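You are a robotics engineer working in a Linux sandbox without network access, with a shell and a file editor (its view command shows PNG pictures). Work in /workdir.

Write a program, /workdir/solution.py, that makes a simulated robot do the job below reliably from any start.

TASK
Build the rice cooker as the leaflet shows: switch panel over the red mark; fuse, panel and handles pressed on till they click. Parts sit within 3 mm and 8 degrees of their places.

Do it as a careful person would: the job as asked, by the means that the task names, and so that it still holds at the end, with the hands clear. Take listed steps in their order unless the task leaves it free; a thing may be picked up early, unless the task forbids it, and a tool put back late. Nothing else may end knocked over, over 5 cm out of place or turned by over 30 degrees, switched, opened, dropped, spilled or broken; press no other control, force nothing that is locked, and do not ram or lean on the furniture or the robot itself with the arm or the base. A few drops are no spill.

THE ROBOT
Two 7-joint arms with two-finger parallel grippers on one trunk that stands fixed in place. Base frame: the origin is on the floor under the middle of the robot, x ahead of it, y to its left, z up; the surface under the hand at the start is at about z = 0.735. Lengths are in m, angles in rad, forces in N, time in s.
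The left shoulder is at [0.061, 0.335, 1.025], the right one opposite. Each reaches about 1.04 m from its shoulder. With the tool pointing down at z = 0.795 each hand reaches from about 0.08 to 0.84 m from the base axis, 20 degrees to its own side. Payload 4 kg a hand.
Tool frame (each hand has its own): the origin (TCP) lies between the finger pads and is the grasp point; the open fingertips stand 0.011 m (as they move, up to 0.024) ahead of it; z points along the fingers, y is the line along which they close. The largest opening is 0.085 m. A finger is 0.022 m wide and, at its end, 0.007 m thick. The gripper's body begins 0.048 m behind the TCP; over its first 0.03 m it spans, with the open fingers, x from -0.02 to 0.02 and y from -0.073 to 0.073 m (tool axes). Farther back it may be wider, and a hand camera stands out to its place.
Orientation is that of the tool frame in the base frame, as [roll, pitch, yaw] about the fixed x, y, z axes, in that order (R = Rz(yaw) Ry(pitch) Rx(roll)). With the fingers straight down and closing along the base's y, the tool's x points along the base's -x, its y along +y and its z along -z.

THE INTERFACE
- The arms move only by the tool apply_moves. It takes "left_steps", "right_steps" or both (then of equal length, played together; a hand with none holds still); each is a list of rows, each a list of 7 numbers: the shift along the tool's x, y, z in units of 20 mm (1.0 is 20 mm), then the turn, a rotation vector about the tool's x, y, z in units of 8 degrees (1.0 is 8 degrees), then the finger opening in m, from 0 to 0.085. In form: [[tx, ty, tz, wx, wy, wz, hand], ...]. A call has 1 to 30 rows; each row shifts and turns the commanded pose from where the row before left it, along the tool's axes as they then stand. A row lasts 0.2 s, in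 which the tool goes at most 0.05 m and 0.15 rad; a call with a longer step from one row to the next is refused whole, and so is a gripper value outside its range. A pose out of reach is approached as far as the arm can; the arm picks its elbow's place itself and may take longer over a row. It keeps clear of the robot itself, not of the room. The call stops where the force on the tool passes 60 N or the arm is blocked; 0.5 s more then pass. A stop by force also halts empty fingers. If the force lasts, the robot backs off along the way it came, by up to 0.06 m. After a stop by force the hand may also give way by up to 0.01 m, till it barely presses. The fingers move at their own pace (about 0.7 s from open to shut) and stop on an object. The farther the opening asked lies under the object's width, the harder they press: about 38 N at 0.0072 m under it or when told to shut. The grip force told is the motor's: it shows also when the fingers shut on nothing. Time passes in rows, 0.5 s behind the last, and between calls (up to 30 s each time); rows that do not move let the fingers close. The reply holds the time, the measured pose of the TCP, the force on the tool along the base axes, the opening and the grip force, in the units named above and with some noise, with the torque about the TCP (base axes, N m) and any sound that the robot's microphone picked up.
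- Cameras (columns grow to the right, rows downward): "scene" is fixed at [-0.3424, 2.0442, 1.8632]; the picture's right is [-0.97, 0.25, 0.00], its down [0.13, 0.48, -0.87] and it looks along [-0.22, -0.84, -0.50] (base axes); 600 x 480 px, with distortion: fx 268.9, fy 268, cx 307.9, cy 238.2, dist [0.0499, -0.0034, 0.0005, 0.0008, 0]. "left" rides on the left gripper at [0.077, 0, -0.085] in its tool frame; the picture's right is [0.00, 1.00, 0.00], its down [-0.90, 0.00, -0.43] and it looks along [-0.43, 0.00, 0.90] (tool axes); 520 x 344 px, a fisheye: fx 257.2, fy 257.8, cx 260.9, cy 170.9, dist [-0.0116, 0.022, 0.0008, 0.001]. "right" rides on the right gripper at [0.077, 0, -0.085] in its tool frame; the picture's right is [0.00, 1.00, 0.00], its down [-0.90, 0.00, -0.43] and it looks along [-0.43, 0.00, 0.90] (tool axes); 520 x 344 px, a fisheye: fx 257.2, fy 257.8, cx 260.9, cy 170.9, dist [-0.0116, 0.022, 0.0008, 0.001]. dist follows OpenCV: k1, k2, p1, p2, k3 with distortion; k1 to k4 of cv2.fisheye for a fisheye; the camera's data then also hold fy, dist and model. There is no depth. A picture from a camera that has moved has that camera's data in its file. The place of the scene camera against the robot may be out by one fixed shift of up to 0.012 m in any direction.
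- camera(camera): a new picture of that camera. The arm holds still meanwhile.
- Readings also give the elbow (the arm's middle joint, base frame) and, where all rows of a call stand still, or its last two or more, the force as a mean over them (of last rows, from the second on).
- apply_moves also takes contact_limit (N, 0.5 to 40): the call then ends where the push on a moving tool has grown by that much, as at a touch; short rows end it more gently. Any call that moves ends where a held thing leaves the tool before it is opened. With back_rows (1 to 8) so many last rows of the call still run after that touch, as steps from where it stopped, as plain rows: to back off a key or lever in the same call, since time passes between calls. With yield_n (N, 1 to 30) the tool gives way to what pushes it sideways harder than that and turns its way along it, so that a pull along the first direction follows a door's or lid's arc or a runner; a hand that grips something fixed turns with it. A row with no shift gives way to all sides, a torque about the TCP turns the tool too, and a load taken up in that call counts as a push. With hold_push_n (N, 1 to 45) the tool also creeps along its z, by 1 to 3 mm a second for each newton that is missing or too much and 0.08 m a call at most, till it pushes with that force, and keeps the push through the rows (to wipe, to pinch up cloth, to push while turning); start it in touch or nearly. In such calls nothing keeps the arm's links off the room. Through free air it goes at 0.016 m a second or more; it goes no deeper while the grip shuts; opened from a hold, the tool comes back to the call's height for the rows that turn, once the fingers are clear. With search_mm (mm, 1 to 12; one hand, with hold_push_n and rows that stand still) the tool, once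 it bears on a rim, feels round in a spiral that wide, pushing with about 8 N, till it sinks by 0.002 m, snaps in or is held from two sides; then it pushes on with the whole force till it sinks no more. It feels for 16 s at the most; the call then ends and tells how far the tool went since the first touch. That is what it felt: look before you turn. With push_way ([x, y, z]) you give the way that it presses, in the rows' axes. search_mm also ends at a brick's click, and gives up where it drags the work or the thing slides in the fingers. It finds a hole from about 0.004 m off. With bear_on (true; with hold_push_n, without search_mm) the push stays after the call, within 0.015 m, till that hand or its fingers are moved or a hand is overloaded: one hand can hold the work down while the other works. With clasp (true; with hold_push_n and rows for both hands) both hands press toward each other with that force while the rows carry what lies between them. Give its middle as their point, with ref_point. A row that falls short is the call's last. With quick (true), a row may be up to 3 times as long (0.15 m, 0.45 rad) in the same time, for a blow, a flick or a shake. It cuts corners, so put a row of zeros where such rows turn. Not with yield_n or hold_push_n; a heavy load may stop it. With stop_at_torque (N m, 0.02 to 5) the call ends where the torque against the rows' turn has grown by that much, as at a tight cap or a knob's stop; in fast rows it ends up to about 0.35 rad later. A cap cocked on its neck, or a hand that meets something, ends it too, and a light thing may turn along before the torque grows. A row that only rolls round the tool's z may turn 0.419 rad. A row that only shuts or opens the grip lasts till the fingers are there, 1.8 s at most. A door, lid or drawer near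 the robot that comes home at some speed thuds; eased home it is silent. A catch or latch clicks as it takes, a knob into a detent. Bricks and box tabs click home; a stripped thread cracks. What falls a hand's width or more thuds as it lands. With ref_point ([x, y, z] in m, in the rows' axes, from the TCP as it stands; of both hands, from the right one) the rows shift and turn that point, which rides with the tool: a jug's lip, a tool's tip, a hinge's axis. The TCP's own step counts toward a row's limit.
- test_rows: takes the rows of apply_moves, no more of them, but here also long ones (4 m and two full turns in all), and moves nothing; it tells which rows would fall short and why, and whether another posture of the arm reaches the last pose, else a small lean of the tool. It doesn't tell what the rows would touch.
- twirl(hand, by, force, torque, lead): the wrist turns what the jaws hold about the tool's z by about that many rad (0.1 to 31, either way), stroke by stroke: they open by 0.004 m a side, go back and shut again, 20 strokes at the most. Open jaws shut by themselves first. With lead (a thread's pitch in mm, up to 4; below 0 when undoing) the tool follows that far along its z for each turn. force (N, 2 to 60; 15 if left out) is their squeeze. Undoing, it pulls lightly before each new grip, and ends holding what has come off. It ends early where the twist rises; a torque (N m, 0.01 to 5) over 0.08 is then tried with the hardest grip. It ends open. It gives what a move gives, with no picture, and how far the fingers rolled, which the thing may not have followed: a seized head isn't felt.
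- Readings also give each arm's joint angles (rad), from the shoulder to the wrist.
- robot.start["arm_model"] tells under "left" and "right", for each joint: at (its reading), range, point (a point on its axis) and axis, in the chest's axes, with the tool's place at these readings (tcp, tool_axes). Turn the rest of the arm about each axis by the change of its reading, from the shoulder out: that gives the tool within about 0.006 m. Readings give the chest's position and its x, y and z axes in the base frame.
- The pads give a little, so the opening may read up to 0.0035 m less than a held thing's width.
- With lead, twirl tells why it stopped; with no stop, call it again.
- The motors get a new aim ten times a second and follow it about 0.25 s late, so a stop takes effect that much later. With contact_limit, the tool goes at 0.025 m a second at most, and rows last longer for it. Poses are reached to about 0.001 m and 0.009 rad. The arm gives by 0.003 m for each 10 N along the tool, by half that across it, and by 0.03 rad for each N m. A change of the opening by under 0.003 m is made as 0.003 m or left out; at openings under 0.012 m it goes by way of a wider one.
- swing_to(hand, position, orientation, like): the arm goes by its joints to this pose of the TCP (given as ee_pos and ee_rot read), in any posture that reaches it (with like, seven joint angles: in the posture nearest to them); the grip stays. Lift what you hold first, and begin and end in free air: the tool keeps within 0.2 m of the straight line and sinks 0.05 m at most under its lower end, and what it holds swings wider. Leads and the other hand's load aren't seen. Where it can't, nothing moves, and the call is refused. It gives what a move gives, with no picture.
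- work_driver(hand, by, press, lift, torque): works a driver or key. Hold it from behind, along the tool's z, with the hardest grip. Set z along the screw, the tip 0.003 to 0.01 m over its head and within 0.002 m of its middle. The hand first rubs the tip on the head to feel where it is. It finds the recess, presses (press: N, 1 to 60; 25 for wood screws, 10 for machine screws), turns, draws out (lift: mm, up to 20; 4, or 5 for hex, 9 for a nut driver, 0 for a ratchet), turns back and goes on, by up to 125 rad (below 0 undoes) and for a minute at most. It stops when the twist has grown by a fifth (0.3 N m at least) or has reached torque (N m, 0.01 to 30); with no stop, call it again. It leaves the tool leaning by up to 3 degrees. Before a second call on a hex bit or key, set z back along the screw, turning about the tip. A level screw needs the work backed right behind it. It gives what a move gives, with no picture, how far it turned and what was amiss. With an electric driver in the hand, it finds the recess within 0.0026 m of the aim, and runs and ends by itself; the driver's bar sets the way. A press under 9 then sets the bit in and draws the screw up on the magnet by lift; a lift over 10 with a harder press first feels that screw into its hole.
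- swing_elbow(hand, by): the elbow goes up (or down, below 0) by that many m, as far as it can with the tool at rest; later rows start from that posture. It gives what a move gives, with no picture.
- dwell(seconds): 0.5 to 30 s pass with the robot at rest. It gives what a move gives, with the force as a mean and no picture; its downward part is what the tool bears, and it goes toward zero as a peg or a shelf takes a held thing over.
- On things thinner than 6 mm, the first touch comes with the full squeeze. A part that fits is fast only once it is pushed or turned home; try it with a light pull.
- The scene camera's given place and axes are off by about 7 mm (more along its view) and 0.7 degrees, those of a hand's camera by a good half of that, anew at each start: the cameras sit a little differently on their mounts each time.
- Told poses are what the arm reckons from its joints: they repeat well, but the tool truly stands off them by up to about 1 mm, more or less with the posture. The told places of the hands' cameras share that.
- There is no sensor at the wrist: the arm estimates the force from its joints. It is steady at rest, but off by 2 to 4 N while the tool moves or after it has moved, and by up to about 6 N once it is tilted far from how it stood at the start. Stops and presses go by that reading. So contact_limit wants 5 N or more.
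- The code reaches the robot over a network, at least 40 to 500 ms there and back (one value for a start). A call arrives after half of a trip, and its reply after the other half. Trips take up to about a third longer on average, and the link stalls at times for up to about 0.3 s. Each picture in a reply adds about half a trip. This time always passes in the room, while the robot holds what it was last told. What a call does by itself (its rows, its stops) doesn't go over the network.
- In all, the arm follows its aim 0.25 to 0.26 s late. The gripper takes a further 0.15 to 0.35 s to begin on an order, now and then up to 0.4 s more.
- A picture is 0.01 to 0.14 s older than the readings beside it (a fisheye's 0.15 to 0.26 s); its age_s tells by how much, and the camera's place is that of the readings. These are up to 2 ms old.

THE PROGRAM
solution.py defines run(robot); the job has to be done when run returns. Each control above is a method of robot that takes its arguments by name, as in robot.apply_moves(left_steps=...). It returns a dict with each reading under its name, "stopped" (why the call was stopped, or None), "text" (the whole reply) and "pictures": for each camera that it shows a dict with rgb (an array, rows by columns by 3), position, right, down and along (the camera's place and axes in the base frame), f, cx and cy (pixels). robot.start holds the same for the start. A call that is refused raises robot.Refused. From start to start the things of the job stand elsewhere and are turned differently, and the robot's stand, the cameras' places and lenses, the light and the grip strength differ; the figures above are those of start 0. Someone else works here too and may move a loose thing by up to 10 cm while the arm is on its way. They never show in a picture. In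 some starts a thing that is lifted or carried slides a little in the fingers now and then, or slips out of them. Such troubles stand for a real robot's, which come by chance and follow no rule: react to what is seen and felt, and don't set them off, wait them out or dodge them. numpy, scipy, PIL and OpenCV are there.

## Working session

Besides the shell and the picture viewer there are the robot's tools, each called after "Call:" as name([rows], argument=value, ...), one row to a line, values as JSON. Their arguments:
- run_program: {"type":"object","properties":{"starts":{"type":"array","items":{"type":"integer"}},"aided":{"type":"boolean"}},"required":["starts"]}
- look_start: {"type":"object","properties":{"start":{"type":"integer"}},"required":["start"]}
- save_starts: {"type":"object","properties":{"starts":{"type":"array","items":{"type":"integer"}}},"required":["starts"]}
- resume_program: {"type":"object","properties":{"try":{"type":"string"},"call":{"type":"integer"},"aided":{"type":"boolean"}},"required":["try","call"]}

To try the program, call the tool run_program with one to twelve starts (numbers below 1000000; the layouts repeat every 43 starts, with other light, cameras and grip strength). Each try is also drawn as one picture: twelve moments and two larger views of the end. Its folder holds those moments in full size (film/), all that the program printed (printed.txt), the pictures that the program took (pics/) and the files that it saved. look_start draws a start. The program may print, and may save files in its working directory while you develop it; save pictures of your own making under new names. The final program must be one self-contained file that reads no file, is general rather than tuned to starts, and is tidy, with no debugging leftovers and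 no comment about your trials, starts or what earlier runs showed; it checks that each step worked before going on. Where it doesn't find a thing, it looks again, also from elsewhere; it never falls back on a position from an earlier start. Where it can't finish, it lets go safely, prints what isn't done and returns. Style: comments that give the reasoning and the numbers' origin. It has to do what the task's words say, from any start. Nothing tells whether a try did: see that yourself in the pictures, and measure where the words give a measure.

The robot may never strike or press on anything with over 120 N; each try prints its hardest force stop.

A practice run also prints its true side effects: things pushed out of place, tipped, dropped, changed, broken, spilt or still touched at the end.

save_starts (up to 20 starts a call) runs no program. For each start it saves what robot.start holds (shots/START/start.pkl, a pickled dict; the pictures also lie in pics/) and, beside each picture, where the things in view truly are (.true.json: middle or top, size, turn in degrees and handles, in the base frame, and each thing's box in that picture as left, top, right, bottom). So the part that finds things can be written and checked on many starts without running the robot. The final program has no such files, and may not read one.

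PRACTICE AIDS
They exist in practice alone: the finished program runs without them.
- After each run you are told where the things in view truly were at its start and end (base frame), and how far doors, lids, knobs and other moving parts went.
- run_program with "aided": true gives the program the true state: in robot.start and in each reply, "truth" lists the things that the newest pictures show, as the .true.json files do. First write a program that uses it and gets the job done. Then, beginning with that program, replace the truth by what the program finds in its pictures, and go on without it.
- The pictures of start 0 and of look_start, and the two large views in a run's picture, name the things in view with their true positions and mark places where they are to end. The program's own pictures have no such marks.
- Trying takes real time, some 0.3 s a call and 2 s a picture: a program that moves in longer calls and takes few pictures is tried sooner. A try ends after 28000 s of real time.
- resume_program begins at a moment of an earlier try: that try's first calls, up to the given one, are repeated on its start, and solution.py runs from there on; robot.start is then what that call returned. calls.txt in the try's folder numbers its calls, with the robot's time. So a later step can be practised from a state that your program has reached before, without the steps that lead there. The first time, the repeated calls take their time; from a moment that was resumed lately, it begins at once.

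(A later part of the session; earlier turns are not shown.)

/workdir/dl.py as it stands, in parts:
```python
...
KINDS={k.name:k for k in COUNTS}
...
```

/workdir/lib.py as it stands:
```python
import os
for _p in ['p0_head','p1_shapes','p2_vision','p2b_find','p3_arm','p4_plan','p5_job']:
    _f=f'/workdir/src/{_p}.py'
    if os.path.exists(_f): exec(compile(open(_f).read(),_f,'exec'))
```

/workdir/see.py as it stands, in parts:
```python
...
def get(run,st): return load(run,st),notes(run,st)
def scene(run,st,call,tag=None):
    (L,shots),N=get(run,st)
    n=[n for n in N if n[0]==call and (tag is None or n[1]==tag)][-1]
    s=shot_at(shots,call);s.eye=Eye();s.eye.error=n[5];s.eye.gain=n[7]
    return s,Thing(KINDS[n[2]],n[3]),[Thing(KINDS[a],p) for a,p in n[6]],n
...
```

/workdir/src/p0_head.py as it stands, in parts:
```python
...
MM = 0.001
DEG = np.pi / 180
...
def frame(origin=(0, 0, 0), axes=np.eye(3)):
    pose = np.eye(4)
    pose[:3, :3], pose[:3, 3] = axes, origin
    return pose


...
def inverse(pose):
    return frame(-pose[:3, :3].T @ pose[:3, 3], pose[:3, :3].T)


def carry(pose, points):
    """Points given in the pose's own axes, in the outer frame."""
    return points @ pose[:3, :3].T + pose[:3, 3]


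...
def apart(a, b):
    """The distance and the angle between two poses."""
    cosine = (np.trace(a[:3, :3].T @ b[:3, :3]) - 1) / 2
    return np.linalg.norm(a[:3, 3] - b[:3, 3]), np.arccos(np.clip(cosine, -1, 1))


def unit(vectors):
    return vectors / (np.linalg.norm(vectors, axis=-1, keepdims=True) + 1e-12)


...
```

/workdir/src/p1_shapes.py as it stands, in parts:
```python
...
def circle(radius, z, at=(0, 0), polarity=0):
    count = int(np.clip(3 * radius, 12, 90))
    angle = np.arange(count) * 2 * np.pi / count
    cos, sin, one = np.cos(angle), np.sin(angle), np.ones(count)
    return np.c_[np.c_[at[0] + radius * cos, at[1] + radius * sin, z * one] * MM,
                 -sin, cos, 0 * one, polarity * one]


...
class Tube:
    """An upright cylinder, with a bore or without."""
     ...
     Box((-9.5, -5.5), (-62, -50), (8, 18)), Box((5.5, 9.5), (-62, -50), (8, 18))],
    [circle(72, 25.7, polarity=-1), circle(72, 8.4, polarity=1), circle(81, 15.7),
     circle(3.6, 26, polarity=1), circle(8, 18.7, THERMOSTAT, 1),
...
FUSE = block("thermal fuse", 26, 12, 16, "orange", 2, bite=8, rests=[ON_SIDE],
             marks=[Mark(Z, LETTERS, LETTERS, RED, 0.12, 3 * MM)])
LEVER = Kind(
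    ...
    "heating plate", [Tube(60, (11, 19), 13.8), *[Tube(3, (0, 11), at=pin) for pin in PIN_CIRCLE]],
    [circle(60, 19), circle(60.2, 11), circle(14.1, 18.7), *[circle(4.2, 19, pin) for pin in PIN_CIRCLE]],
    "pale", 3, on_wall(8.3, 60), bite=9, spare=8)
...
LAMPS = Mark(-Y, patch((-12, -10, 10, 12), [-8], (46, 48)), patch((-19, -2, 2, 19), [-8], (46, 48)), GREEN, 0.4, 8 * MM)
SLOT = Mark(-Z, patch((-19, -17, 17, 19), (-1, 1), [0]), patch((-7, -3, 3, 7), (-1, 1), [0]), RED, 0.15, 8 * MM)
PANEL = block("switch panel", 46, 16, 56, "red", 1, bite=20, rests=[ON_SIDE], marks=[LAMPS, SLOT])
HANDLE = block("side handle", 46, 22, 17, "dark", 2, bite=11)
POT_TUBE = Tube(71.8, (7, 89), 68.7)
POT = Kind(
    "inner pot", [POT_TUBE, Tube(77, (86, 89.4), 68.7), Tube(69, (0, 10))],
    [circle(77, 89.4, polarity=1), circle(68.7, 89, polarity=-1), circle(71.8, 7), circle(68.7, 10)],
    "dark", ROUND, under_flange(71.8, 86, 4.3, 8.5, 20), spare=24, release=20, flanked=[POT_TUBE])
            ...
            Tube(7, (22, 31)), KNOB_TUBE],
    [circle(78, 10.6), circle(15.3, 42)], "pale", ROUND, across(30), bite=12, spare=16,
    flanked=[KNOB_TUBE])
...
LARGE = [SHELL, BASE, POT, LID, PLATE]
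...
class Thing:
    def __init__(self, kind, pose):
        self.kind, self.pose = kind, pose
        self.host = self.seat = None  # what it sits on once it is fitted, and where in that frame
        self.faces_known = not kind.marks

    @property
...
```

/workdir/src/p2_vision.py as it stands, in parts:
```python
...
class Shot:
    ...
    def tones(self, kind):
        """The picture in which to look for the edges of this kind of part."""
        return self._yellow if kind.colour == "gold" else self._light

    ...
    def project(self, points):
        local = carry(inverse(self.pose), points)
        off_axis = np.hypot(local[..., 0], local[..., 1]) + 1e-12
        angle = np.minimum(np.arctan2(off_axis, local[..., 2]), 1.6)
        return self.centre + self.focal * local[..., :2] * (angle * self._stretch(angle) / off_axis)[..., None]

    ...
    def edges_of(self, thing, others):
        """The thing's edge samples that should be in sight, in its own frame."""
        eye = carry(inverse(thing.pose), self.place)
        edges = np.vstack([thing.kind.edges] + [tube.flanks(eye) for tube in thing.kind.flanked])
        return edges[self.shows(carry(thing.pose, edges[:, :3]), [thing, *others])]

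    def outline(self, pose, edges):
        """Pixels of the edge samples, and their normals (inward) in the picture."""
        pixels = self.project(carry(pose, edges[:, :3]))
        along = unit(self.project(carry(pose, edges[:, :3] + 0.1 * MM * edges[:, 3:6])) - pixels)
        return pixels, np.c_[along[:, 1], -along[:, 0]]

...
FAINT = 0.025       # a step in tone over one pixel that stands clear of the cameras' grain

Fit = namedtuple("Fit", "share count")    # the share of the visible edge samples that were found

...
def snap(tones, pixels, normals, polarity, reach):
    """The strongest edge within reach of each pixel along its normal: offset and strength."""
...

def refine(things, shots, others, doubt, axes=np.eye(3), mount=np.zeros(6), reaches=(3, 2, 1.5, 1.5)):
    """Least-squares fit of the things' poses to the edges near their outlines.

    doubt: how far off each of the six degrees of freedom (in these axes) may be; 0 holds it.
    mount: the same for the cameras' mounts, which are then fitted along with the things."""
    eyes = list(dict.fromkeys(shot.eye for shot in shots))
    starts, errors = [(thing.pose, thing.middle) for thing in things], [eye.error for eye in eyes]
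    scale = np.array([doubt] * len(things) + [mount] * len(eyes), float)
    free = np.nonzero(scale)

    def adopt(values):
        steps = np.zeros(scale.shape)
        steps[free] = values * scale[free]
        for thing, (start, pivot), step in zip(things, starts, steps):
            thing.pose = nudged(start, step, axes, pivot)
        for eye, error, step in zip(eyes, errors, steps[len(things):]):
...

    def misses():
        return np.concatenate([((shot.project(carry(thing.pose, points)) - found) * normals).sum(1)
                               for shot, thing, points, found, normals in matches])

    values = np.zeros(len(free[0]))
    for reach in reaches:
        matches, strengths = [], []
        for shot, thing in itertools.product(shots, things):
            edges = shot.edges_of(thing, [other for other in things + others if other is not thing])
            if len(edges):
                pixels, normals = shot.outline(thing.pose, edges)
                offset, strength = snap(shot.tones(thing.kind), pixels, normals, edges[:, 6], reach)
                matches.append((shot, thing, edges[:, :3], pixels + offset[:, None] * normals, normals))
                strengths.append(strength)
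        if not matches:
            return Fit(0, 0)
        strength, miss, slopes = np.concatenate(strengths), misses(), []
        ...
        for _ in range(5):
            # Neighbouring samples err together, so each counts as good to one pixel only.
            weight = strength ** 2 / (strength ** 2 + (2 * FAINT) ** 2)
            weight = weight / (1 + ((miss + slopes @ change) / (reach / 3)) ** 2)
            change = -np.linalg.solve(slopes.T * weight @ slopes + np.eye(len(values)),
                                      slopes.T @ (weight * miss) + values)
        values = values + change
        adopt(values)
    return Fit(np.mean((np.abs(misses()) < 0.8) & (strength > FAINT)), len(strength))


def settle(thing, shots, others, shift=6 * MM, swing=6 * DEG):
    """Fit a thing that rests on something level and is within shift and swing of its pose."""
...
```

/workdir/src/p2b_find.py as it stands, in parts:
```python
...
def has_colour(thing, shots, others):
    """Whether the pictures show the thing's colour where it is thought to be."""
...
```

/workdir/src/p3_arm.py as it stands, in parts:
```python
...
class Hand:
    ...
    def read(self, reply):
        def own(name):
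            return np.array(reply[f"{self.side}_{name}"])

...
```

```bash
cd /workdir && python f.py 17 | head -150; sed -n 1,140p runs/017_start3/dev.txt
```

```text
===== 017_start1
[22] t=43 ceramic post SEAT right w15 [690. -45. 746.] h90 l0 -> [ 594. -120.  743.] h91 l0
  [39] host base 0.47/243 d[-0.   0.9  0. ] r[ 0.   0.  -0.1] | t-e [ 0.3 -3.2  0. ] tilt 0
the base is not where it was: looking again
[64] t=131 ceramic post SEAT right w15 [691. -45. 746.] h90 l0 -> [ 594. -120.  743.] h91 l0
  [71] loose post 0.00/63 d[-3.8  8.   0. ] r[0. 0. 0.] | t-e [-50.9  11.2   0. ] tilt 0
the ceramic post is not where it was: looking again
  found ceramic post 0.82 [636. -24. 746.] [0. 0. 1.]
[89] t=178 ceramic post SEAT right w15 [636. -24. 746.] h90 l0 -> [ 594. -120.  743.] h91 l0
  [106] host base 0.48/243 d[-0.1  1.   0. ] r[ 0.   0.  -0.2] | t-e [ 0.6 -3.1  0. ] tilt 0
the base is not where it was: looking again
<run_path>.Trouble: gave up
===== 017_start2
[22] t=47 ceramic post SEAT right w15 [776. -44. 746.] h45 l21 -> [678. -86. 743.] h64 l21
  [30] loose post 0.08/62 d[ 9.8 -2.8  0. ] r[0. 0. 0.] | t-e [-47.6 -47.6   0. ] tilt 0
the ceramic post is not where it was: looking again
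   still sensor spring [  0.49 238.  ]
   still ceramic post [  0.05 249.  ]
  found ceramic post 0.66 [738. -94. 746.] [0. 0. 1.]
[75] t=150 ceramic post SEAT right w15 [ 754. -171.  746.] h15 l7 -> [614. -54. 743.] h19 l7
  [88] slid post 0.30/43 d[-0.  -1.8 -2.5] r[-0.   0.1  0. ] | t-e [1.7 2.3 2.6] tilt 0
  [88] load post 0.49/43 d[-0.   1.2 -2.8] r[-0.   5.9  0. ] | t-e [ 1.7 -0.7  2.9] tilt 0
  [93] slid post 0.32/41 d[ 0.  -1.6  1.5] r[ 0.   0.1 -0. ] | t-e [1.6 0.4 0.9] tilt 6
  [93] load post 0.33/42 d[ 0.2 -1.3  1.6] r[ 0.  3. -0.] | t-e [1.4 0.1 0.8] tilt 6
the ceramic post is not in the fingers as it was taken: looking again
[119] t=228 ceramic post SEAT right w15 [ 756. -170.  746.] h30 l7 -> [614. -54. 743.] h34 l7
  [132] slid post 0.38/39 d[-0.  -0.2 -2.6] r[ 0.   0.1 -0. ] | t-e [1.1 0.8 2.5] tilt 0
  [132] load post 0.41/39 d[-0.3 -0.2 -2.3] r[ 0.   2.9 -0. ] | t-e [1.4 0.8 2.2] tilt 0
the ceramic post is not in the fingers as it was taken: looking again
[156] t=290 ceramic post SEAT right w15 [ 756. -168.  746.] h30 l7 -> [614. -54. 743.] h34 l7
  [173] slid post 0.44/50 d[-0.  -0.4 -0.7] r[ 0.   0.1 -0. ] | t-e [2.3 0.6 0.6] tilt 0
  [173] load post 0.46/52 d[-0.  -0.3 -0.6] r[-0.   0.1  0. ] | t-e [2.3 0.5 0.5] tilt 0
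the ceramic post is not in the fingers as it was taken: looking again
<run_path>.Trouble: gave up
===== 017_start3
[152] t=263 thermal fuse SEAT right w12 [416.  -4. 743.] h150 l0 -> [ 622. -122.  743.] h83 l0
  [166] slid fuse 0.48/46 d[-0.  -0.1 -0.1] r[-0.   0.   0.1] | t-e [-0.3  0.  -0.2] tilt 0
  lower 6.5 True
  lower 6.5 True
[190] t=325 switch arm SEAT left w9 [ 383. -102.  739.] h-152 l0 -> [604. -82. 743.] h173 l0
    [205] apply_moves stopped in row 5 (left hand): the held thing left the tool; the commanded pose is now the measured one {'open': (0.0, 0.0852)}
the left hand was stopped in row 5 (left hand): the held thing left the tool; the commanded pose is now the measured one: looking again
   still pot sensor [  0.48 400.  ]
  found switch arm 0.57 [486. -50. 739.] [0. 0. 1.]
  found pot sensor 0.47 [ 432. -219.  743.] [0. 0. 1.]
[225] t=382 switch arm SEAT right w9 [486. -50. 739.] h83 l0 -> [604. -82. 743.] h-7 l0
  [243] slid arm 0.45/29 d[ 0.  -0.1 -0.7] r[-0.   0.1  0.1] | t-e [-0.8  0.1 -0.4] tilt 0
  [243] load arm 0.62/26 d[-0.  -0.1 -4.1] r[-0.  -2.7  0.1] | t-e [-0.7  0.   1.6] tilt 0
  lower 4.8 True
  lower 4.9 True
  lower 5.1 True
  lower 4.8 True
  lower 4.8 True
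  lower 4.8 True
  lower 21.7 True
  lower 4.5 True
the switch arm does not go into its seat: looking again
   still sensor spring [  0.46 212.  ]
[307] t=537 switch arm SEAT right w9 [486. -50. 739.] h83 l0 -> [606. -82. 743.] h-7 l0
  [326] slid arm 0.45/29 d[ 0.  -0.1 -0.4] r[-0.  -0.   0.1] | t-e [-0.7 -0.1 -0.7] tilt 0
  [326] load arm 0.73/26 d[ 0.2 -0.2 -4.2] r[-0.  -2.7  0.1] | t-e [-0.8 -0.2  1.8] tilt 0
  lower 5.6 True
  lower 5.0 True
  lower 20.4 True
  lower 4.9 True
  lower 19.9 True
  lower 4.8 True
  lower 20.8 True
[447] t=762 shell SEAT left w5 [696. 157. 785.] h8 l0 -> [604. -82. 751.] h-7 l0
  [463] host base 0.69/95 d[2.6 0.1 0. ] r[0. 0. 0.] | t-e [-3.   0.4  0. ] tilt 0
[471] t=800 side handle SEAT right w46 [ 547. -218.  743.] h80 l0 -> [ 594. -176.  821.] h83 l0
  lower 3.7 True
[524] t=889 switch panel SEAT right w46 [ 658. -201.  763.] h90 l14 -> [514. -72. 759.] h-7 l14
  lower 4.2 True
[552] t=936 inner pot SEAT right w8 [ 709. -359.  780.] h30 l20 -> [606. -82. 782.] h23 l20
  [565] load pot 0.61/176 d[-0.3  1.1  3.6] r[-1.7 -0.5  0. ] | t-e [-0.7 -0.7 -2. ] tilt 2
  [579] seat pot 0.61/221 d[-1.8  0.7  0. ] r[0. 0. 0.] | t-e [ 0.9 -0.9 -0.7] tilt 0
[579] t=997 lid SEAT right w30 [ 527. -359.  756.] h30 l0 -> [606. -82. 856.] h23 l0
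  [595] host shell 0.13/31 d[-8.   2.9  0. ] r[0.  0.  1.8] | t-e [ 8.5 -3.   0. ] tilt 0
the shell is not where it was: looking again
[621] t=1071 lid SEAT right w30 [ 527. -358.  756.] h90 l0 -> [606. -82. 856.] h83 l0
  [637] host shell 0.70/20 d[ 0.2 -0.1  0. ] r[0.  0.  0.2] | t-e [ 0.4 -0.2  0. ] tilt 0
  [644] seat lid 0.71/145 d[ 0.5 -2.8  0. ] r[0. 0. 0.] | t-e [0.8 0.5 0. ] tilt 0
===== 017_start4
  found sensor spring 0.59 [ 794. -131.  741.] [0. 0. 1.]
[48] t=107 ceramic post SEAT right w15 [523.  -5. 746.] h90 l0 -> [ 642. -103.  743.] h84 l0
  lower 8.1 True
[76] t=151 ceramic post SEAT right w15 [454. -47. 746.] h90 l0 -> [ 635. -176.  743.] h84 l0
  faces 0.71 z agree 1.0 y agree 1.0
the pictures do not show which way up the thermal fuse lies: looking again
  faces 0.72 z agree 1.0 y agree -1.0
the pictures do not show which way up the thermal fuse lies: looking again
  faces 0.71 z agree 1.0 y agree 1.0
the pictures do not show which way up the thermal fuse lies: looking again
<run_path>.Trouble: gave up
===== 017_start5
[22] t=45 ceramic post SEAT right w15 [ 574. -227.  746.] h90 l0 -> [646. -98. 743.] h90 l0
  [29] loose post 0.49/63 d[0.1 0.  0. ] r[0. 0. 0.] | t-e [ 0.7 -0.9  0. ] tilt 0
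[71] t=144 ceramic post SEAT right w15 [448.  55. 746.] h90 l0 -> [ 583. -135.  743.] h90 l0
  faces 0.89 z agree 1.0 y agree 1.0
  [112] loose fuse 0.43/162 d[1.1 0.2 0. ] r[ 0. -0.  0.] | t-e [ 0.3 -0.   0. ] tilt 90
the thermal fuse is not where it was: looking again
   still inner pot [  0.49 626.  ]
[269] t=492 pot sensor SEAT left w25 [ 744. -145.  743.] h-45 l28 -> [605. -97. 768.] h-76 l28
  [284] load sensor 0.52/84 d[-0.   0.8 -0.9] r[ 0.  -0.1 -0. ] | t-e [-2.   0.8  1.7] tilt 0
  lower 4.1 True
[357] t=673 side handle SEAT left w46 [433. -17. 743.] h-166 l0 -> [602.  -2. 821.] h-89 l0
  lower 6.1 True
[439] t=817 switch panel SEAT right w46 [354.   6. 763.] h60 l7 -> [511. -97. 759.] h180 l7
  [465] seat panel 0.72/18 d[1.3 0.5 0. ] r[ 0.   0.  -0.6] | t-e [-0.4  0.4  0. ] tilt 0
[465] t=866 inner pot SEAT right w8 [ 708. -366.  780.] h-150 l20 -> [605. -97. 782.] h-150 l20
  [477] load pot 0.62/190 d[ 0.2 -0.2  3.5] r[0.6 0.1 0. ] | t-e [ 0.3  0.5 -2.2] tilt 0
  [491] seat pot 0.65/223 d[-1.4  2.7  0. ] r[0. 0. 0.] | t-e [ 0.2 -1.4 -0.7] tilt 0
===== 017_start6
[68] t=136 ceramic post SEAT right w15 [ 734. -249.  746.] h75 l0 -> [ 595. -141.  743.] h75 l0
  faces 0.39 z agree 1.0 y agree -1.0
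  faces 0.65 z agree 1.0 y agree 1.0
the pictures do not show which way up the thermal fuse lies: looking again
  faces 0.73 z agree 1.0 y agree 1.0
[189] t=312 thermal fuse SEAT right w12 [360.  94. 743.] h60 l0 -> [ 638. -143.  743.] h90 l0
  lower 3.9 True
[289] t=466 pot sensor SEAT right w25 [747. -88. 743.] h-165 l7 -> [ 615. -106.  768.] h-165 l7
  faces 0 z agree 1.0 y agree 1.0
[404] t=642 switch panel down right w46 [ 681. -245.  743.] h77 l7 -> [380. -24. 743.] h137 l7
  [416] load panel 0.70/10 d[-0.   0.7 -0.8] r[ 0.  -0.  -0.1] | t-e [ 0.4 -0.1  0.6] tilt 90
[451] t=716 switch panel SEAT right w46 [360.  -5. 763.] h120 l7 -> [ 525. -105.  759.] h180 l7
  [468] slid panel 0.38/45 d[-0.  -0.1 -2.1] r[ 0.1 -0.2 -0.5] | t-e [ 0.  -1.   6.5] tilt 1
  [468] load panel 0.58/64 d[ 0.7 -0.6  8.9] r[-0.  13.  -0.1] | t-e [-0.7 -0.5 -4.6] tilt 1
  lower 7.2 True
  lower 21.5 True
  [478] host shell 0.45/100 d[0.1 1.3 0. ] r[0.  0.  4.8] | t-e [1.8 0.9 1. ] tilt 1
the shell is not where it was: looking again
[503] t=804 switch panel SEAT right w46 [356.   3. 763.] h119 l7 -> [ 525. -106.  759.] h180 l7
  [528] seat panel 0.70/10 d[ 1.7 -1.7  0. ] r[0.  0.  0.2] | t-e [-1.6  2.5  0. ] tilt 0
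[528] t=850 inner pot SEAT right w8 [ 688. -376.  780.] h-150 l20 -> [ 617. -106.  782.] h-150 l20
  [554] seat pot 0.83/219 d[-1.7  2.4  0. ] r[0. 0. 0.] | t-e [ 0.  -0.  -0.7] tilt 0
[21] t=42 ceramic post SEAT right w15 [ 480. -180.  746.] h90 l0 -> [647. -85. 743.] h83 l0
  check  (6)
  [28] loose post 0.68/63 d[-0.6 -0.6  0. ] r[0. 0. 0.] | t-e [ 1. -0.  0.] tilt 0
  [33] load post 0.74/43 d[-0.  -0.4 -1.6] r[-0.1 -0.   0. ] | t-e [-1.1 -0.9  1. ] tilt 0
  [38] load post 0.63/43 d[ 0.  -0.  -0.3] r[-0.1 -0.3  0. ] | t-e [-0.9 -1.3  1.7] tilt 0
  [38] host base 0.87/223 d[-1.2 -0.6  0. ] r[0.  0.  0.6] | t-e [0.4 0.1 0. ] tilt 0
  lower 2.7 True
  [44] host base 0.91/305 d[-0.1  0.   0. ] r[ 0.   0.  -0.1] | t-e [0.5 0.1 0. ] tilt 0
  [44] seat post 0.67/63 d[ 0.4 -0.3  0. ] r[0. 0. 0.] | t-e [0.3 1.1 0. ] tilt 0
[46] t=98 ceramic post SEAT left w15 [ 447. -100.  746.] h-90 l0 -> [588. -43. 743.] h-96 l0
  check  (3)
  [54] loose post 0.84/63 d[1.5 0.6 0. ] r[0. 0. 0.] | t-e [-1.6 -1.9  0. ] tilt 0
  [59] load post 0.63/49 d[ 0.   0.2 -0.9] r[0.1 0.1 0. ] | t-e [-1.9 -1.5  1.2] tilt 0
  [64] load post 0.67/43 d[ 0.   0.1 -0. ] r[ 0.   0.1 -0. ] | t-e [-2.5 -1.5  1.3] tilt 0
  [64] host base 0.73/140 d[2.2 1.4 0. ] r[ 0.   0.  -0.7] | t-e [-1.7 -1.2  0. ] tilt 0
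  lower 1.7 True
  [70] host base 0.78/273 d[-0.1 -0.1  0. ] r[ 0.   0.  -0.1] | t-e [-1.6 -1.2  0. ] tilt 0
  [70] seat post 0.73/63 d[0.1 0.1 0. ] r[0. 0. 0.] | t-e [-1.4 -2.   0. ] tilt 0
[70] t=135 ceramic post SEAT right w15 [ 332. -258.  746.] h30 l14 -> [ 581. -113.  743.] h23 l14
  check  (1)
  [78] loose post 0.82/65 d[-0.2 -1.   0. ] r[0. 0. 0.] | t-e [0.5 0.1 0. ] tilt 0
  [83] load post 0.65/54 d[-0.  -0.2 -2. ] r[-0.1 -0.  -0.1] | t-e [-1.4 -0.4  1.2] tilt 0
  [89] load post 0.67/54 d[-0.   0.   0.2] r[ 0.1 -0.4  0.1] | t-e [-2.2 -0.1  0.7] tilt 0
  [89] host base 0.70/106 d[-1.8 -1.2  0. ] r[ 0.  0. -0.] | t-e [0.2 0.1 0. ] tilt 0
  lower 2.5 False
  [96] host base 0.76/202 d[ 0.2 -0.1  0. ] r[0.  0.  0.3] | t-e [-0.1  0.1  0. ] tilt 0
  [96] seat post 0.71/65 d[-0.5  0.1  0. ] r[0. 0. 0.] | t-e [ 0.6 -0.3  0. ] tilt 0
  check  (4)
  [105] loose fuse 0.63/81 d[-2.2 -1.8  0. ] r[-0.   0.  -0.5] | t-e [2.3 1.4 0. ] tilt 90
    mark [1. 0. 0.] [0. 0. 1.] 3.0 0.26
    mark [0. 1. 0.] [0. 0. 1.] 3.0 0.26
  faces 1.01 z agree 1.0 y agree 1.0
[105] t=194 thermal fuse down right w16 [ 730. -109.  741.] h136 l7 -> [441.   1. 741.] h136 l7
  check  (6)
  [112] loose fuse 0.96/70 d[1.2 1.2 0. ] r[-0.   0.  -0.1] | t-e [1.1 0.2 0. ] tilt 90
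  [117] load fuse 0.64/44 d[-0.  -1.3 -0.9] r[-0.   0.2 -0.2] | t-e [-0.3 -0.3  0.4] tilt 90
  [122] load fuse 0.58/45 d[-0.  -0.   0.1] r[-0.   0.1 -0.1] | t-e [-0.6 -0.1  1. ] tilt 90
  lower 2.2 True
  [128] loose fuse 0.93/70 d[-0.3 -1.   0. ] r[ 0.   0.  -0.6] | t-e [0.3 0.  0. ] tilt 90
[129] t=228 thermal fuse down left w26 [435.  -6. 741.] h-135 l55 -> [415.  -5. 735.] h-120 l35
  check  (3)
  [137] loose fuse 0.99/71 d[1.8 0.3 0. ] r[-0.   0.   0.4] | t-e [-1.5 -0.3  0. ] tilt 90
  [142] load fuse 0.78/69 d[-0.  -0.2 -1.2] r[-0.1 -0.2  0.3] | t-e [-1.7 -0.9  0. ] tilt 90
  [145] load fuse 0.64/69 d[-0.   0.3  0.4] r[ 0.   0.3 -0. ] | t-e [-2.2 -1.2  0.6] tilt 1
  lower -0.1 False
  [151] loose fuse 0.75/72 d[0.9 1.2 0. ] r[0.  0.  0.5] | t-e [-1.9 -2.2  0. ] tilt 0
[152] t=263 thermal fuse SEAT right w12 [416.  -4. 743.] h150 l0 -> [ 622. -122.  743.] h83 l0
  check  (2)
  [161] loose fuse 0.96/85 d[-3.1 -1.8  0. ] r[ 0.  0. -1.] | t-e [ 1.2 -0.3  0. ] tilt 0
  [166] slid fuse 0.48/46 d[-0.  -0.1 -0.1] r[-0.   0.   0.1] | t-e [-0.3  0.  -0.2] tilt 0
  [166] load fuse 0.78/45 d[-1.5 -0.2  1.2] r[-0.   3.  -0.1] | t-e [ 1.2  0.1 -1.5] tilt 0
  [171] load fuse 0.73/45 d[-0.   0.3 -0.1] r[-0.1 -0.1  0.1] | t-e [ 0.9 -1.  -2.1] tilt 3
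  [171] host base 0.66/121 d[-0.3 -0.2  0. ] r[ 0.   0.  -0.1] | t-e [0.2 0.3 0. ] tilt 0
  lower 6.5 True
  [176] load fuse 0.60/45 d[-0.  -0.3  0. ] r[ 0.  -0.1 -0.1] | t-e [ 0.7 -0.7 -1.5] tilt 3
  [176] host base 0.65/118 d[-0.1 -0.   0. ] r[0. 0. 0.] | t-e [0.2 0.4 0. ] tilt 0
  lower 6.5 True
  [181] load fuse 0.67/36 d[-0.  -0.4 -0. ] r[-0.  -0.2 -0.1] | t-e [ 0.7 -0.2 -1.8] tilt 3
  [181] host base 0.64/119 d[-0.   0.2  0. ] r[0.  0.  0.1] | t-e [0.3 0.2 0. ] tilt 0
  lower 1.5 True
  push 14 False
    [185] apply_moves  {'heard': 'snap'}
  push 18 True
  [189] host base 0.84/213 d[-0.3 -0.7  0. ] r[ 0.   0.  -0.2] | t-e [ 0.6 -0.2  0. ] tilt 0
  [189] seat fuse 0.84/58 d[-0.  -0.3  0. ] r[0.  0.  0.4] | t-e [0.4 0.6 0. ] tilt 0
[190] t=325 switch arm SEAT left w9 [ 383. -102.  739.] h-152 l0 -> [604. -82. 743.] h173 l0
  check  (5)
  [198] loose arm 0.62/87 d[ 2.3 -0.4  0. ] r[0.  0.  0.4] | t-e [-2.9 -0.9  0. ] tilt 0
  [203] load arm 0.61/61 d[-0.1  0.6 -1.7] r[0.  0.5 0.4] | t-e [-4.2  0.   2.5] tilt 0
    [205] apply_moves stopped in row 5 (left hand): the held thing left the tool; the commanded pose is now the measured one {'open': (0.0, 0.0852)}
the left hand was stopped in row 5 (left hand): the held thing left the tool; the commanded pose is now the measured one: looking again
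   still shell [   0.75 1083.  ]
   still inner pot [  0.61 587.  ]
   still lid [  0.7 617. ]
   still heating plate [  0.71 900.  ]
   still switch panel [  0.58 566.  ]
   still side handle [  0.57 522.  ]
   still side handle [  0.68 526.  ]
   still pot sensor [  0.48 400.  ]
   still sensor spring [  0.62 173.  ]
  found switch arm 0.57 [486. -50. 739.] [0. 0. 1.]
  found pot sensor 0.47 [ 432. -219.  743.] [0. 0. 1.]
[225] t=382 switch arm SEAT right w9 [486. -50. 739.] h83 l0 -> [604. -82. 743.] h-7 l0
  check  (3)
  [232] loose arm 0.74/87 d[-1.7 -1.   0. ] r[ 0.   0.  -0.3] | t-e [ 0.1 -0.2  0. ] tilt 0
  [237] load arm 0.62/29 d[ 0.  -0.   0.5] r[ 0.  -0.3 -0.2] | t-e [-0.5 -0.4 -1. ] tilt 0
  [243] slid arm 0.45/29 d[ 0.  -0.1 -0.7] r[-0.   0.1  0.1] | t-e [-0.8  0.1 -0.4] tilt 0
  [243] load arm 0.62/26 d[-0.  -0.1 -4.1] r[-0.  -2.7  0.1] | t-e [-0.7  0.   1.6] tilt 0
  [243] host base 0.76/103 d[ 0.  -0.2  0. ] r[ 0.  0. -0.] | t-e [0.5 0.  0. ] tilt 0
  lower 4.8 True
  [248] load arm 0.58/26 d[ 0.   0.1 -0.1] r[ 0.  -0.  -0.3] | t-e [-0.5  0.2  1.8] tilt 3
  [248] host base 0.77/104 d[0.2 0.1 0. ] r[ 0.  0. -0.] | t-e [ 0.4 -0.1  0. ] tilt 0
  lower 4.9 True
  [253] load arm 0.62/26 d[ 0.  -0.  -0.1] r[-0.  -0.   0.1] | t-e [-0.8 -0.4  2.4] tilt 3
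  [253] host base 0.78/103 d[0.1 0.  0. ] r[ 0.  0. -0.] | t-e [ 0.3 -0.1  0. ] tilt 0
  lower 5.1 True
  [258] load arm 0.65/26 d[ 0.   0.  -0.1] r[ 0.  -0.   0.1] | t-e [-0.7  0.2  1.6] tilt 2
  [258] host base 0.75/102 d[0.5 0.  0. ] r[ 0.  0. -0.] | t-e [-0.3 -0.1  0. ] tilt 0
  lower 4.8 True
  [263] load arm 0.62/26 d[ 0.  -0.1  0. ] r[-0.  -0.1  0.1] | t-e [-0.9  0.5  1.5] tilt 2
  [263] host base 0.74/103 d[-0.4  0.   0. ] r[ 0.  0. -0.] | t-e [ 0.2 -0.1  0. ] tilt 0
  lower 4.8 True
  [268] load arm 0.62/26 d[ 0.  -0.  -0.1] r[-0.  -0.   0.1] | t-e [-0.8  0.8  1.7] tilt 2
  [268] host base 0.76/104 d[0.3 0.  0. ] r[ 0.  0. -0.] | t-e [-0.1 -0.2  0. ] tilt 0
  lower 4.8 True
  [273] load arm 0.77/26 d[ 0.  -0.  -0.1] r[-0.  -0.   0.1] | t-e [-0.9  0.5  1.5] tilt 2
  [273] host base 0.76/103 d[ 0.4 -0.8  0. ] r[ 0.  0. -0.] | t-e [0.5 0.6 0. ] tilt 0
  lower 21.7 True
  [278] load arm 0.65/26 d[ 0.  -0.  -0.1] r[-0.  -0.   0.1] | t-e [-1.  -0.1  2.4] tilt 2
  [278] host base 0.79/104 d[0.1 0.2 0. ] r[ 0.  0. -0.] | t-e [0.4 0.4 0. ] tilt 0
  lower 4.5 True
the switch arm does not go into its seat: looking again
   still shell [   0.61 1311.  ]
   still inner pot [  0.54 770.  ]
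   still lid [  0.61 688.  ]
   still heating plate [  0.8 591. ]
   still switch panel [  0.63 546.  ]
   still side handle [  0.75 396.  ]
   still side handle [  0.64 526.  ]
   still sensor spring [  0.46 212.  ]
   still switch arm [  0.73 435.  ]
   still pot sensor [  0.59 427.  ]
[307] t=537 switch arm SEAT right w9 [486. -50. 739.] h83 l0 -> [606. -82. 743.] h-7 l0
  check  (3)
  [315] loose arm 0.76/87 d[-1.2 -1.4  0. ] r[ 0.   0.  -0.4] | t-e [ 0.4 -0.7  0. ] tilt 0
  [320] load arm 0.55/31 d[ 0.  -0.4  0.1] r[-0.  -0.2 -0.1] | t-e [-0.6 -0.4 -1.3] tilt 0
  [326] slid arm 0.45/29 d[ 0.  -0.1 -0.4] r[-0.  -0.   0.1] | t-e [-0.7 -0.1 -0.7] tilt 0
  [326] load arm 0.73/26 d[ 0.2 -0.2 -4.2] r[-0.  -2.7  0.1] | t-e [-0.8 -0.2  1.8] tilt 0
  [326] host base 0.77/105 d[-1.1 -0.1  0. ] r[ 0.  0. -0.] | t-e [0.5 0.5 0. ] tilt 0
  lower 5.6 True
  [331] load arm 0.62/26 d[ 0.  -0.1 -0.2] r[-0. -0.  0.] | t-e [-0.6  0.1  1.7] tilt 3
  [331] host base 0.74/104 d[ 0.1 -0.1  0. ] r[ 0.  0. -0.] | t-e [0.3 0.5 0. ] tilt 0
  lower 5.0 True
  [336] load arm 0.77/26 d[ 0. -0.  0.] r[-0.  -0.1  0.1] | t-e [-1.4  0.1  2.4] tilt 2
  [336] host base 0.74/104 d[0.5 0.1 0. ] r[ 0.  0. -0.] | t-e [-0.1  0.4  0. ] tilt 0
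  lower 20.4 True
  [341] load arm 0.69/26 d[ 0.  -0.1 -0.1] r[-0. -0. -0.] | t-e [-1.1  0.4  2.2] tilt 2
  [341] host base 0.78/104 d[ 0.1 -0.2  0. ] r[ 0.  0. -0.] | t-e [-0.2  0.6  0. ] tilt 0
  lower 4.9 True
  [346] load arm 0.62/26 d[ 0.  -0.   0.2] r[-0.  -0.1  0. ] | t-e [-1.4  0.3  2.4] tilt 2
```

View /workdir/start0/pics/000_scene.png

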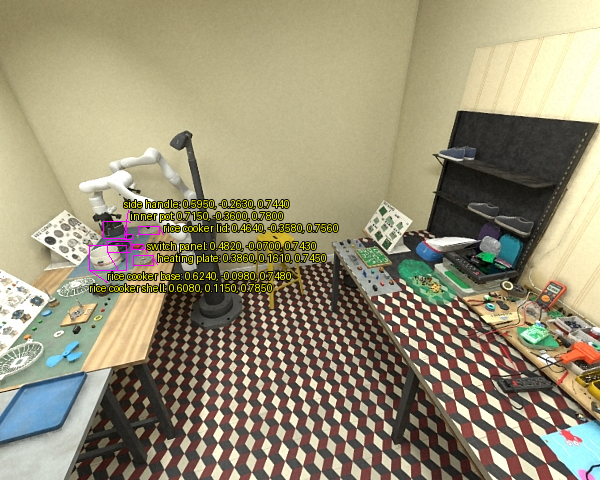

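```bash
cd /workdir && python see.py 17:1:39:host 17:2:88:load 17:2:173:load 17:3:243:slid 17:6:468:slid 17:5:112:loose 17:5:491:seat 17:3:644:seat
```

```text
(no output)
```

View /workdir/v/a.png

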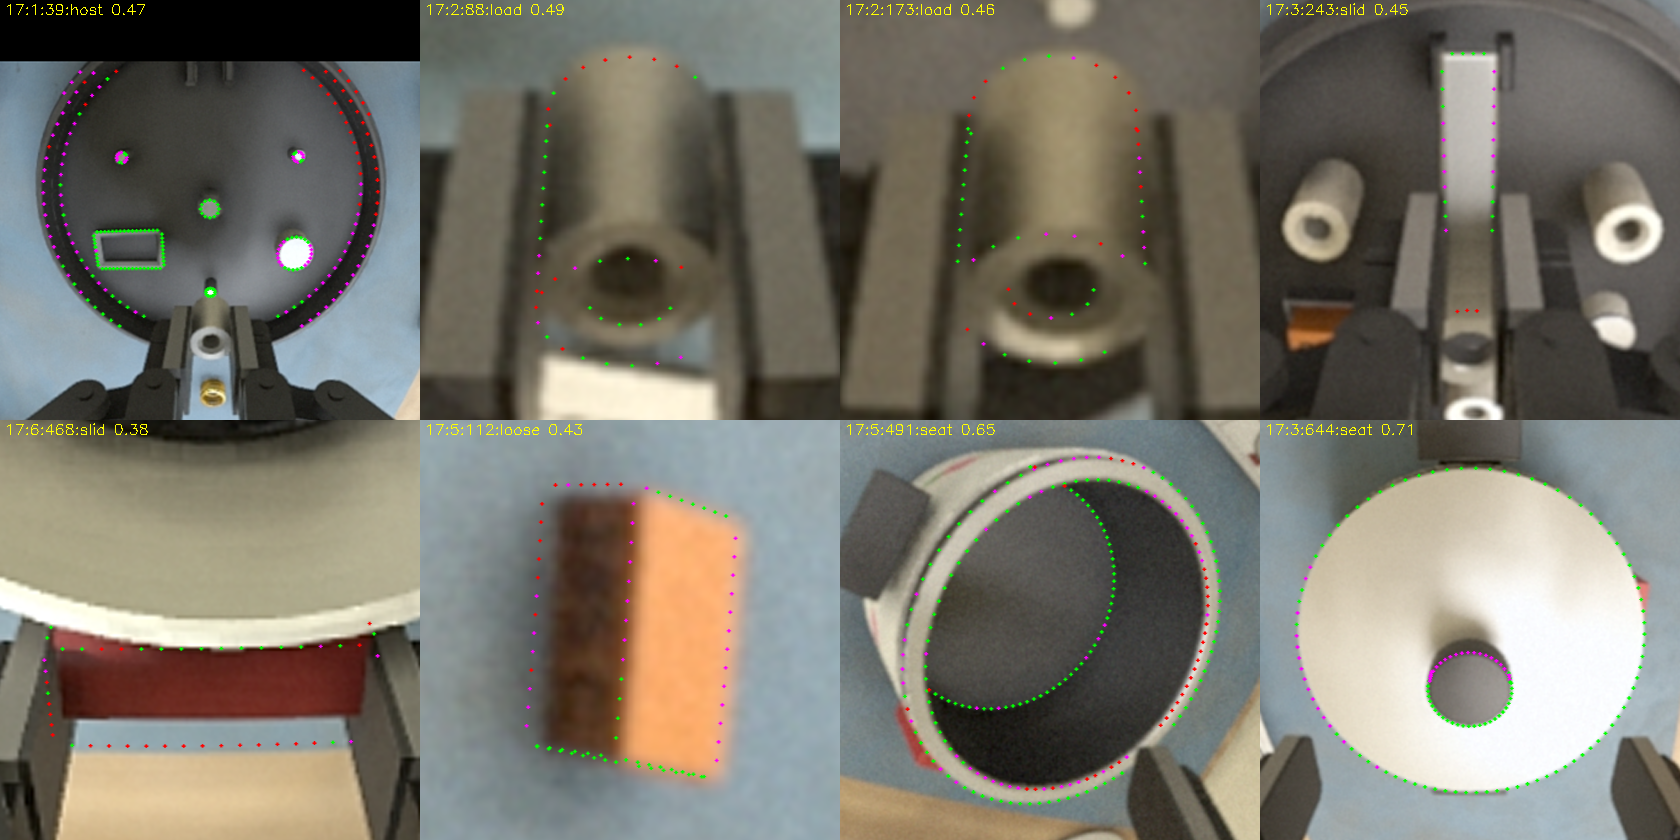

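```bash
cd /workdir && cat > t10.py <<'EOF'
# per-circle residuals of the large kinds at their true poses (camera error as calibrated)
from see import *
import collections
acc=collections.defaultdict(list)
for run,st in [(16,0),(17,3),(17,5),(17,6),(17,1),(17,2),(17,4)]:
    (L,shots),N=get(run,st)
    for n in N:
        k=KINDS[n[2]]
        if k not in LARGE or n[1] not in('loose','host','seat') or n[8][0]<.45: continue
        s,th,others,_=scene(run,st,n[0],n[1])
        e=s.edges_of(th,others)
        px,nm=s.outline(th.pose,e);off,stg=snap(s.tones(k),px,nm,e[:,6],2.5)
        r=np.hypot(e[:,0],e[:,1]);rad=np.c_[unit(e[:,:2]),0*r]
        circ=(np.abs((e[:,3:6]*rad).sum(1))<1e-3)&(np.abs(e[:,5])<.1)
        jr=((s.project(carry(th.pose,e[:,:3]+rad*MM))-px)*nm).sum(1)
        jz=((s.project(carry(th.pose,e[:,:3]+Z*MM))-px)*nm).sum(1)
        for i in np.nonzero(circ&(r>.012))[0]:
            acc[k.name,round(r[i]/MM,1),round(e[i,2]/MM,1)].append((off[i],stg[i],jr[i],jz[i],n[0]+1000*st))
for key,v in sorted(acc.items()):
    v=np.array(v)
    if len(v)<60: continue
    ok=v[:,1]>FAINT;w=v[ok];J=w[:,2:4];y=w[:,0];wt=np.ones(len(y))
    for _ in range(10):
        d=np.linalg.solve(J.T*wt@J+1e-3*np.eye(2),J.T@(wt*y));res=y-J@d;wt=1/(1+(res/.6)**2)
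    ratio=w[:,3]/w[:,2]
    bins=[(-9,-.4),(-.4,0),(0,.4),(.4,.8),(.8,9)]
    print(key,len(v),'found',round(ok.mean(),2),'dr,dz',np.round(d,2),'mad',round(np.median(np.abs(res)),2),'by slope',[ (round(float(np.median((y/w[:,2])[(ratio>a)&(ratio<=b)])),1) if ((ratio>a)&(ratio<=b)).sum()>10 else None) for a,b in bins])
EOF
python t10.py
```

```text
('base', np.float64(72.0), np.float64(8.4)) 3537 found 0.74 dr,dz [-0.08  0.63] mad 0.29 by slope [None, None, 0.0, 0.4, 0.4]
('base', np.float64(72.0), np.float64(25.7)) 4998 found 0.95 dr,dz [0.11 0.27] mad 0.34 by slope [None, 0.1, 0.1, 0.3, 0.6]
('base', np.float64(81.0), np.float64(15.7)) 3411 found 0.94 dr,dz [-0.01  0.3 ] mad 0.38 by slope [None, -0.0, 0.1, 0.0, None]
('heating plate', np.float64(14.1), np.float64(18.7)) 568 found 0.99 dr,dz [-0.43 -1.1 ] mad 0.67 by slope [0.0, 0.1, -0.7, -1.1, -1.6]
('heating plate', np.float64(60.0), np.float64(19.0)) 1216 found 1.0 dr,dz [0.19 0.45] mad 0.27 by slope [0.0, 0.1, 0.2, 0.7, 0.4]
('heating plate', np.float64(60.2), np.float64(11.0)) 400 found 0.99 dr,dz [-0.19 -0.17] mad 0.54 by slope [0.0, -0.6, 0.1, None, None]
('inner pot', np.float64(68.7), np.float64(10.0)) 380 found 0.98 dr,dz [ 0.74 -0.36] mad 0.19 by slope [None, None, 0.6, 0.6, 0.4]
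('inner pot', np.float64(68.7), np.float64(89.0)) 627 found 1.0 dr,dz [ 0.15 -1.11] mad 0.5 by slope [0.7, 0.4, -0.0, -0.7, -1.0]
('inner pot', np.float64(71.8), np.float64(7.0)) 129 found 0.78 dr,dz [0.63 2.48] mad 0.36 by slope [None, 0.1, None, None, None]
('inner pot', np.float64(77.0), np.float64(89.4)) 624 found 0.94 dr,dz [-0.18  0.11] mad 0.3 by slope [None, -0.2, -0.3, -0.1, 0.1]
('lid', np.float64(15.3), np.float64(42.0)) 360 found 0.99 dr,dz [-0.16  0.32] mad 0.42 by slope [-0.5, 0.1, 0.1, -0.1, None]
('lid', np.float64(78.0), np.float64(10.6)) 646 found 1.0 dr,dz [-0.05 -0.6 ] mad 0.2 by slope [None, 0.0, -0.2, -0.4, -0.6]
('shell', np.float64(77.0), np.float64(1.0)) 245 found 0.99 dr,dz [ 0.33 -0.12] mad 0.21 by slope [None, None, 0.3, 0.3, 0.4]
('shell', np.float64(77.0), np.float64(99.7)) 1573 found 0.96 dr,dz [ 0.1  -0.26] mad 0.28 by slope [0.2, 0.2, 0.1, -0.1, -0.2]
('shell', np.float64(81.0), np.float64(0.0)) 863 found 1.0 dr,dz [-0.    0.26] mad 0.15 by slope [-0.1, -0.1, 0.1, None, None]
('shell', np.float64(81.0), np.float64(100.0)) 1702 found 0.93 dr,dz [-0.1   0.27] mad 0.28 by slope [-0.3, -0.1, -0.1, 0.0, 0.3]
```

```bash
cd /workdir && python - <<'EOF'
import re
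def sub(f,a,b,n=1):
    s=open(f).read(); assert s.count(a)>=1,(f,a); open(f,'w').write(s.replace(a,b) if n==0 else s.replace(a,b,n))
f='src/p1_shapes.py'
sub(f,"[circle(72, 25.7, polarity=-1), circle(72, 8.4, polarity=1), circle(81, 15.7),","[circle(72.1, 25.9, polarity=-1), circle(72, 8.8, polarity=1), circle(81, 15.9),")
sub(f,"circle(60, 19), circle(60.2, 11), circle(14.1, 18.7),","circle(60.2, 19.3), circle(60, 11), circle(13.8, 18.3),")
sub(f,"POT_TUBE = Tube(71.8, (7, 89), 68.7)","POT_TUBE = Tube(71.8, (7, 88), 68.7)")
sub(f,"Tube(77, (86, 89.4), 68.7)","Tube(77, (86, 89.4), 70)")
sub(f,"[circle(77, 89.4, polarity=1), circle(68.7, 89, polarity=-1), circle(71.8, 7), circle(68.7, 10)]","[circle(76.8, 89.4, polarity=1), circle(68.8, 88, polarity=-1), circle(72, 8), circle(68.9, 9.9)]")
sub(f,"[circle(78, 10.6), circle(15.3, 42)]","[circle(78, 10.2), circle(15.2, 42)]")
sub(f,"RED, 0.12, 3 * MM","RED, 0.17, 3 * MM")
sub(f,"RED, 0.15, 8 * MM","RED, 0.3, 8 * MM")
sub(f,'''    def __init__(self, kind, pose):
        self.kind, self.pose = kind, pose
        self.host = self.seat = None  # what it sits on once it is fitted, and where in that frame
        self.faces_known = not kind.marks
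''','''    """A part or a piece of furniture. Once it is mounted, it goes along with its host."""

    def __init__(self, kind, pose):
        self.kind, self.host, self.step = kind, None, None
        self.pose = pose
        self.faces_known = not kind.marks

    @property
    def pose(self):
        return self.host.pose @ self._pose if self.host else self._pose

    @pose.setter
    def pose(self, pose):
        self._pose = inverse(self.host.pose) @ pose if self.host else pose
''')
f='src/p2_vision.py'
sub(f,"def refine(things, shots, others, doubt, axes=np.eye(3), mount=np.zeros(6), reaches=(3, 2, 1.5, 1.5)):","def refine(things, shots, others, doubt, axes=np.eye(3), mount=np.zeros(6), reaches=(3, 2, 1.5, 1.5)):")
sub(f,'''    mount: the same for the cameras' mounts, which are then fitted along with the things."""
''','''    mount: the same for the cameras' mounts, which are then fitted along with the things.
    The edges of what is mounted on a thing count as its own."""
    riders = [other for other in others if other.host in things]
''')
sub(f,"for shot, thing in itertools.product(shots, things):\n            edges = shot.edges_of(thing, [other","for shot, thing in itertools.product(shots, things + riders):\n            edges = shot.edges_of(thing, [other")
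sub(f,"np.abs(misses()) < 0.8","np.abs(misses()) < TOL")
sub(f,"Fit = namedtuple","TOL = 1.1\nFit = namedtuple")
EOF
cat > t11.py <<'EOF'
# shares of true and of absent things, by tolerance
from see import *
import lib,collections
rng=np.random.default_rng(0)
res=collections.defaultdict(list)
for run,st in [(16,0),(17,3),(17,5),(17,6),(17,1),(17,2),(17,4)]:
    (L,shots),N=get(run,st)
    for n in N:
        if n[1] not in('loose',) or n[8][0]<.3: continue
        for tol in (.8,1.1,1.4):
            lib.TOL=tol
            s,th,others,_=scene(run,st,n[0],n[1]);p0=th.pose
            res[n[2],tol,'true'].append(settle(th,[s],others,8*MM,8*DEG).share)
            a=rng.uniform(0,6.3);d=rng.uniform(15,50)*MM
            th.pose=frame(d*np.array([np.cos(a),np.sin(a),0]))@p0
            fit=settle(th,[s],others,8*MM,8*DEG)
            if apart(th.pose,p0)[0]>4*MM and fit.count>20: res[n[2],tol,'false'].append(fit.share*(1 if has_colour(th,[s],others) else -1))
for k in KINDS:
    print(k,end=': ')
    for tol in (.8,1.1,1.4):
        t,f=np.array(res[k,tol,'true']),np.array(res[k,tol,'false']+[0])
        if len(t): print(f"| {tol}: min {t.min():.2f} med {np.median(t):.2f} false {np.abs(f).max():.2f}/{f.max():.2f}",end=' ')
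    print()
EOF
python t11.py
```

```text
shell: | 0.8: min 0.86 med 0.89 false 0.18/0.18 | 1.1: min 0.92 med 0.94 false 0.14/0.14 | 1.4: min 0.94 med 0.97 false 0.17/0.17 
base: 
inner pot: | 0.8: min 0.67 med 0.84 false 0.07/0.07 | 1.1: min 0.79 med 0.91 false 0.12/0.12 | 1.4: min 0.83 med 0.94 false 0.13/0.13 
lid: | 0.8: min 0.82 med 0.89 false 0.10/0.10 | 1.1: min 0.90 med 0.93 false 0.13/0.13 | 1.4: min 0.95 med 0.98 false 0.18/0.18 
heating plate: | 0.8: min 0.60 med 0.73 false 0.15/0.15 | 1.1: min 0.74 med 0.84 false 0.30/0.30 | 1.4: min 0.85 med 0.92 false 0.20/0.20 
switch panel: | 0.8: min 0.57 med 0.86 false 0.79/0.79 | 1.1: min 0.67 med 0.95 false 0.49/0.49 | 1.4: min 0.81 med 0.99 false 0.82/0.50 
thermal fuse: | 0.8: min 0.60 med 0.88 false 0.42/0.42 | 1.1: min 0.63 med 0.97 false 0.63/0.60 | 1.4: min 0.73 med 0.99 false 0.61/0.47 
switch arm: | 0.8: min 0.62 med 0.75 false 0.39/0.39 | 1.1: min 0.69 med 0.85 false 0.38/0.38 | 1.4: min 0.79 med 0.89 false 0.51/0.51 
side handle: | 0.8: min 0.70 med 0.88 false 0.25/0.25 | 1.1: min 0.86 med 0.95 false 0.25/0.24 | 1.4: min 0.90 med 0.98 false 0.42/0.42 
pot sensor: | 0.8: min 0.80 med 0.84 false 0.14/0.14 | 1.1: min 0.84 med 0.89 false 0.13/0.13 | 1.4: min 0.86 med 0.91 false 0.23/0.23 
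sensor spring: | 0.8: min 0.57 med 0.70 false 0.12/0.00 | 1.1: min 0.65 med 0.73 false 0.18/0.00 | 1.4: min 0.78 med 0.79 false 0.00/0.00 
ceramic post: | 0.8: min 0.48 med 0.84 false 0.48/0.22 | 1.1: min 0.59 med 0.92 false 0.32/0.32 | 1.4: min 0.68 med 0.92 false 0.26/0.26 
```

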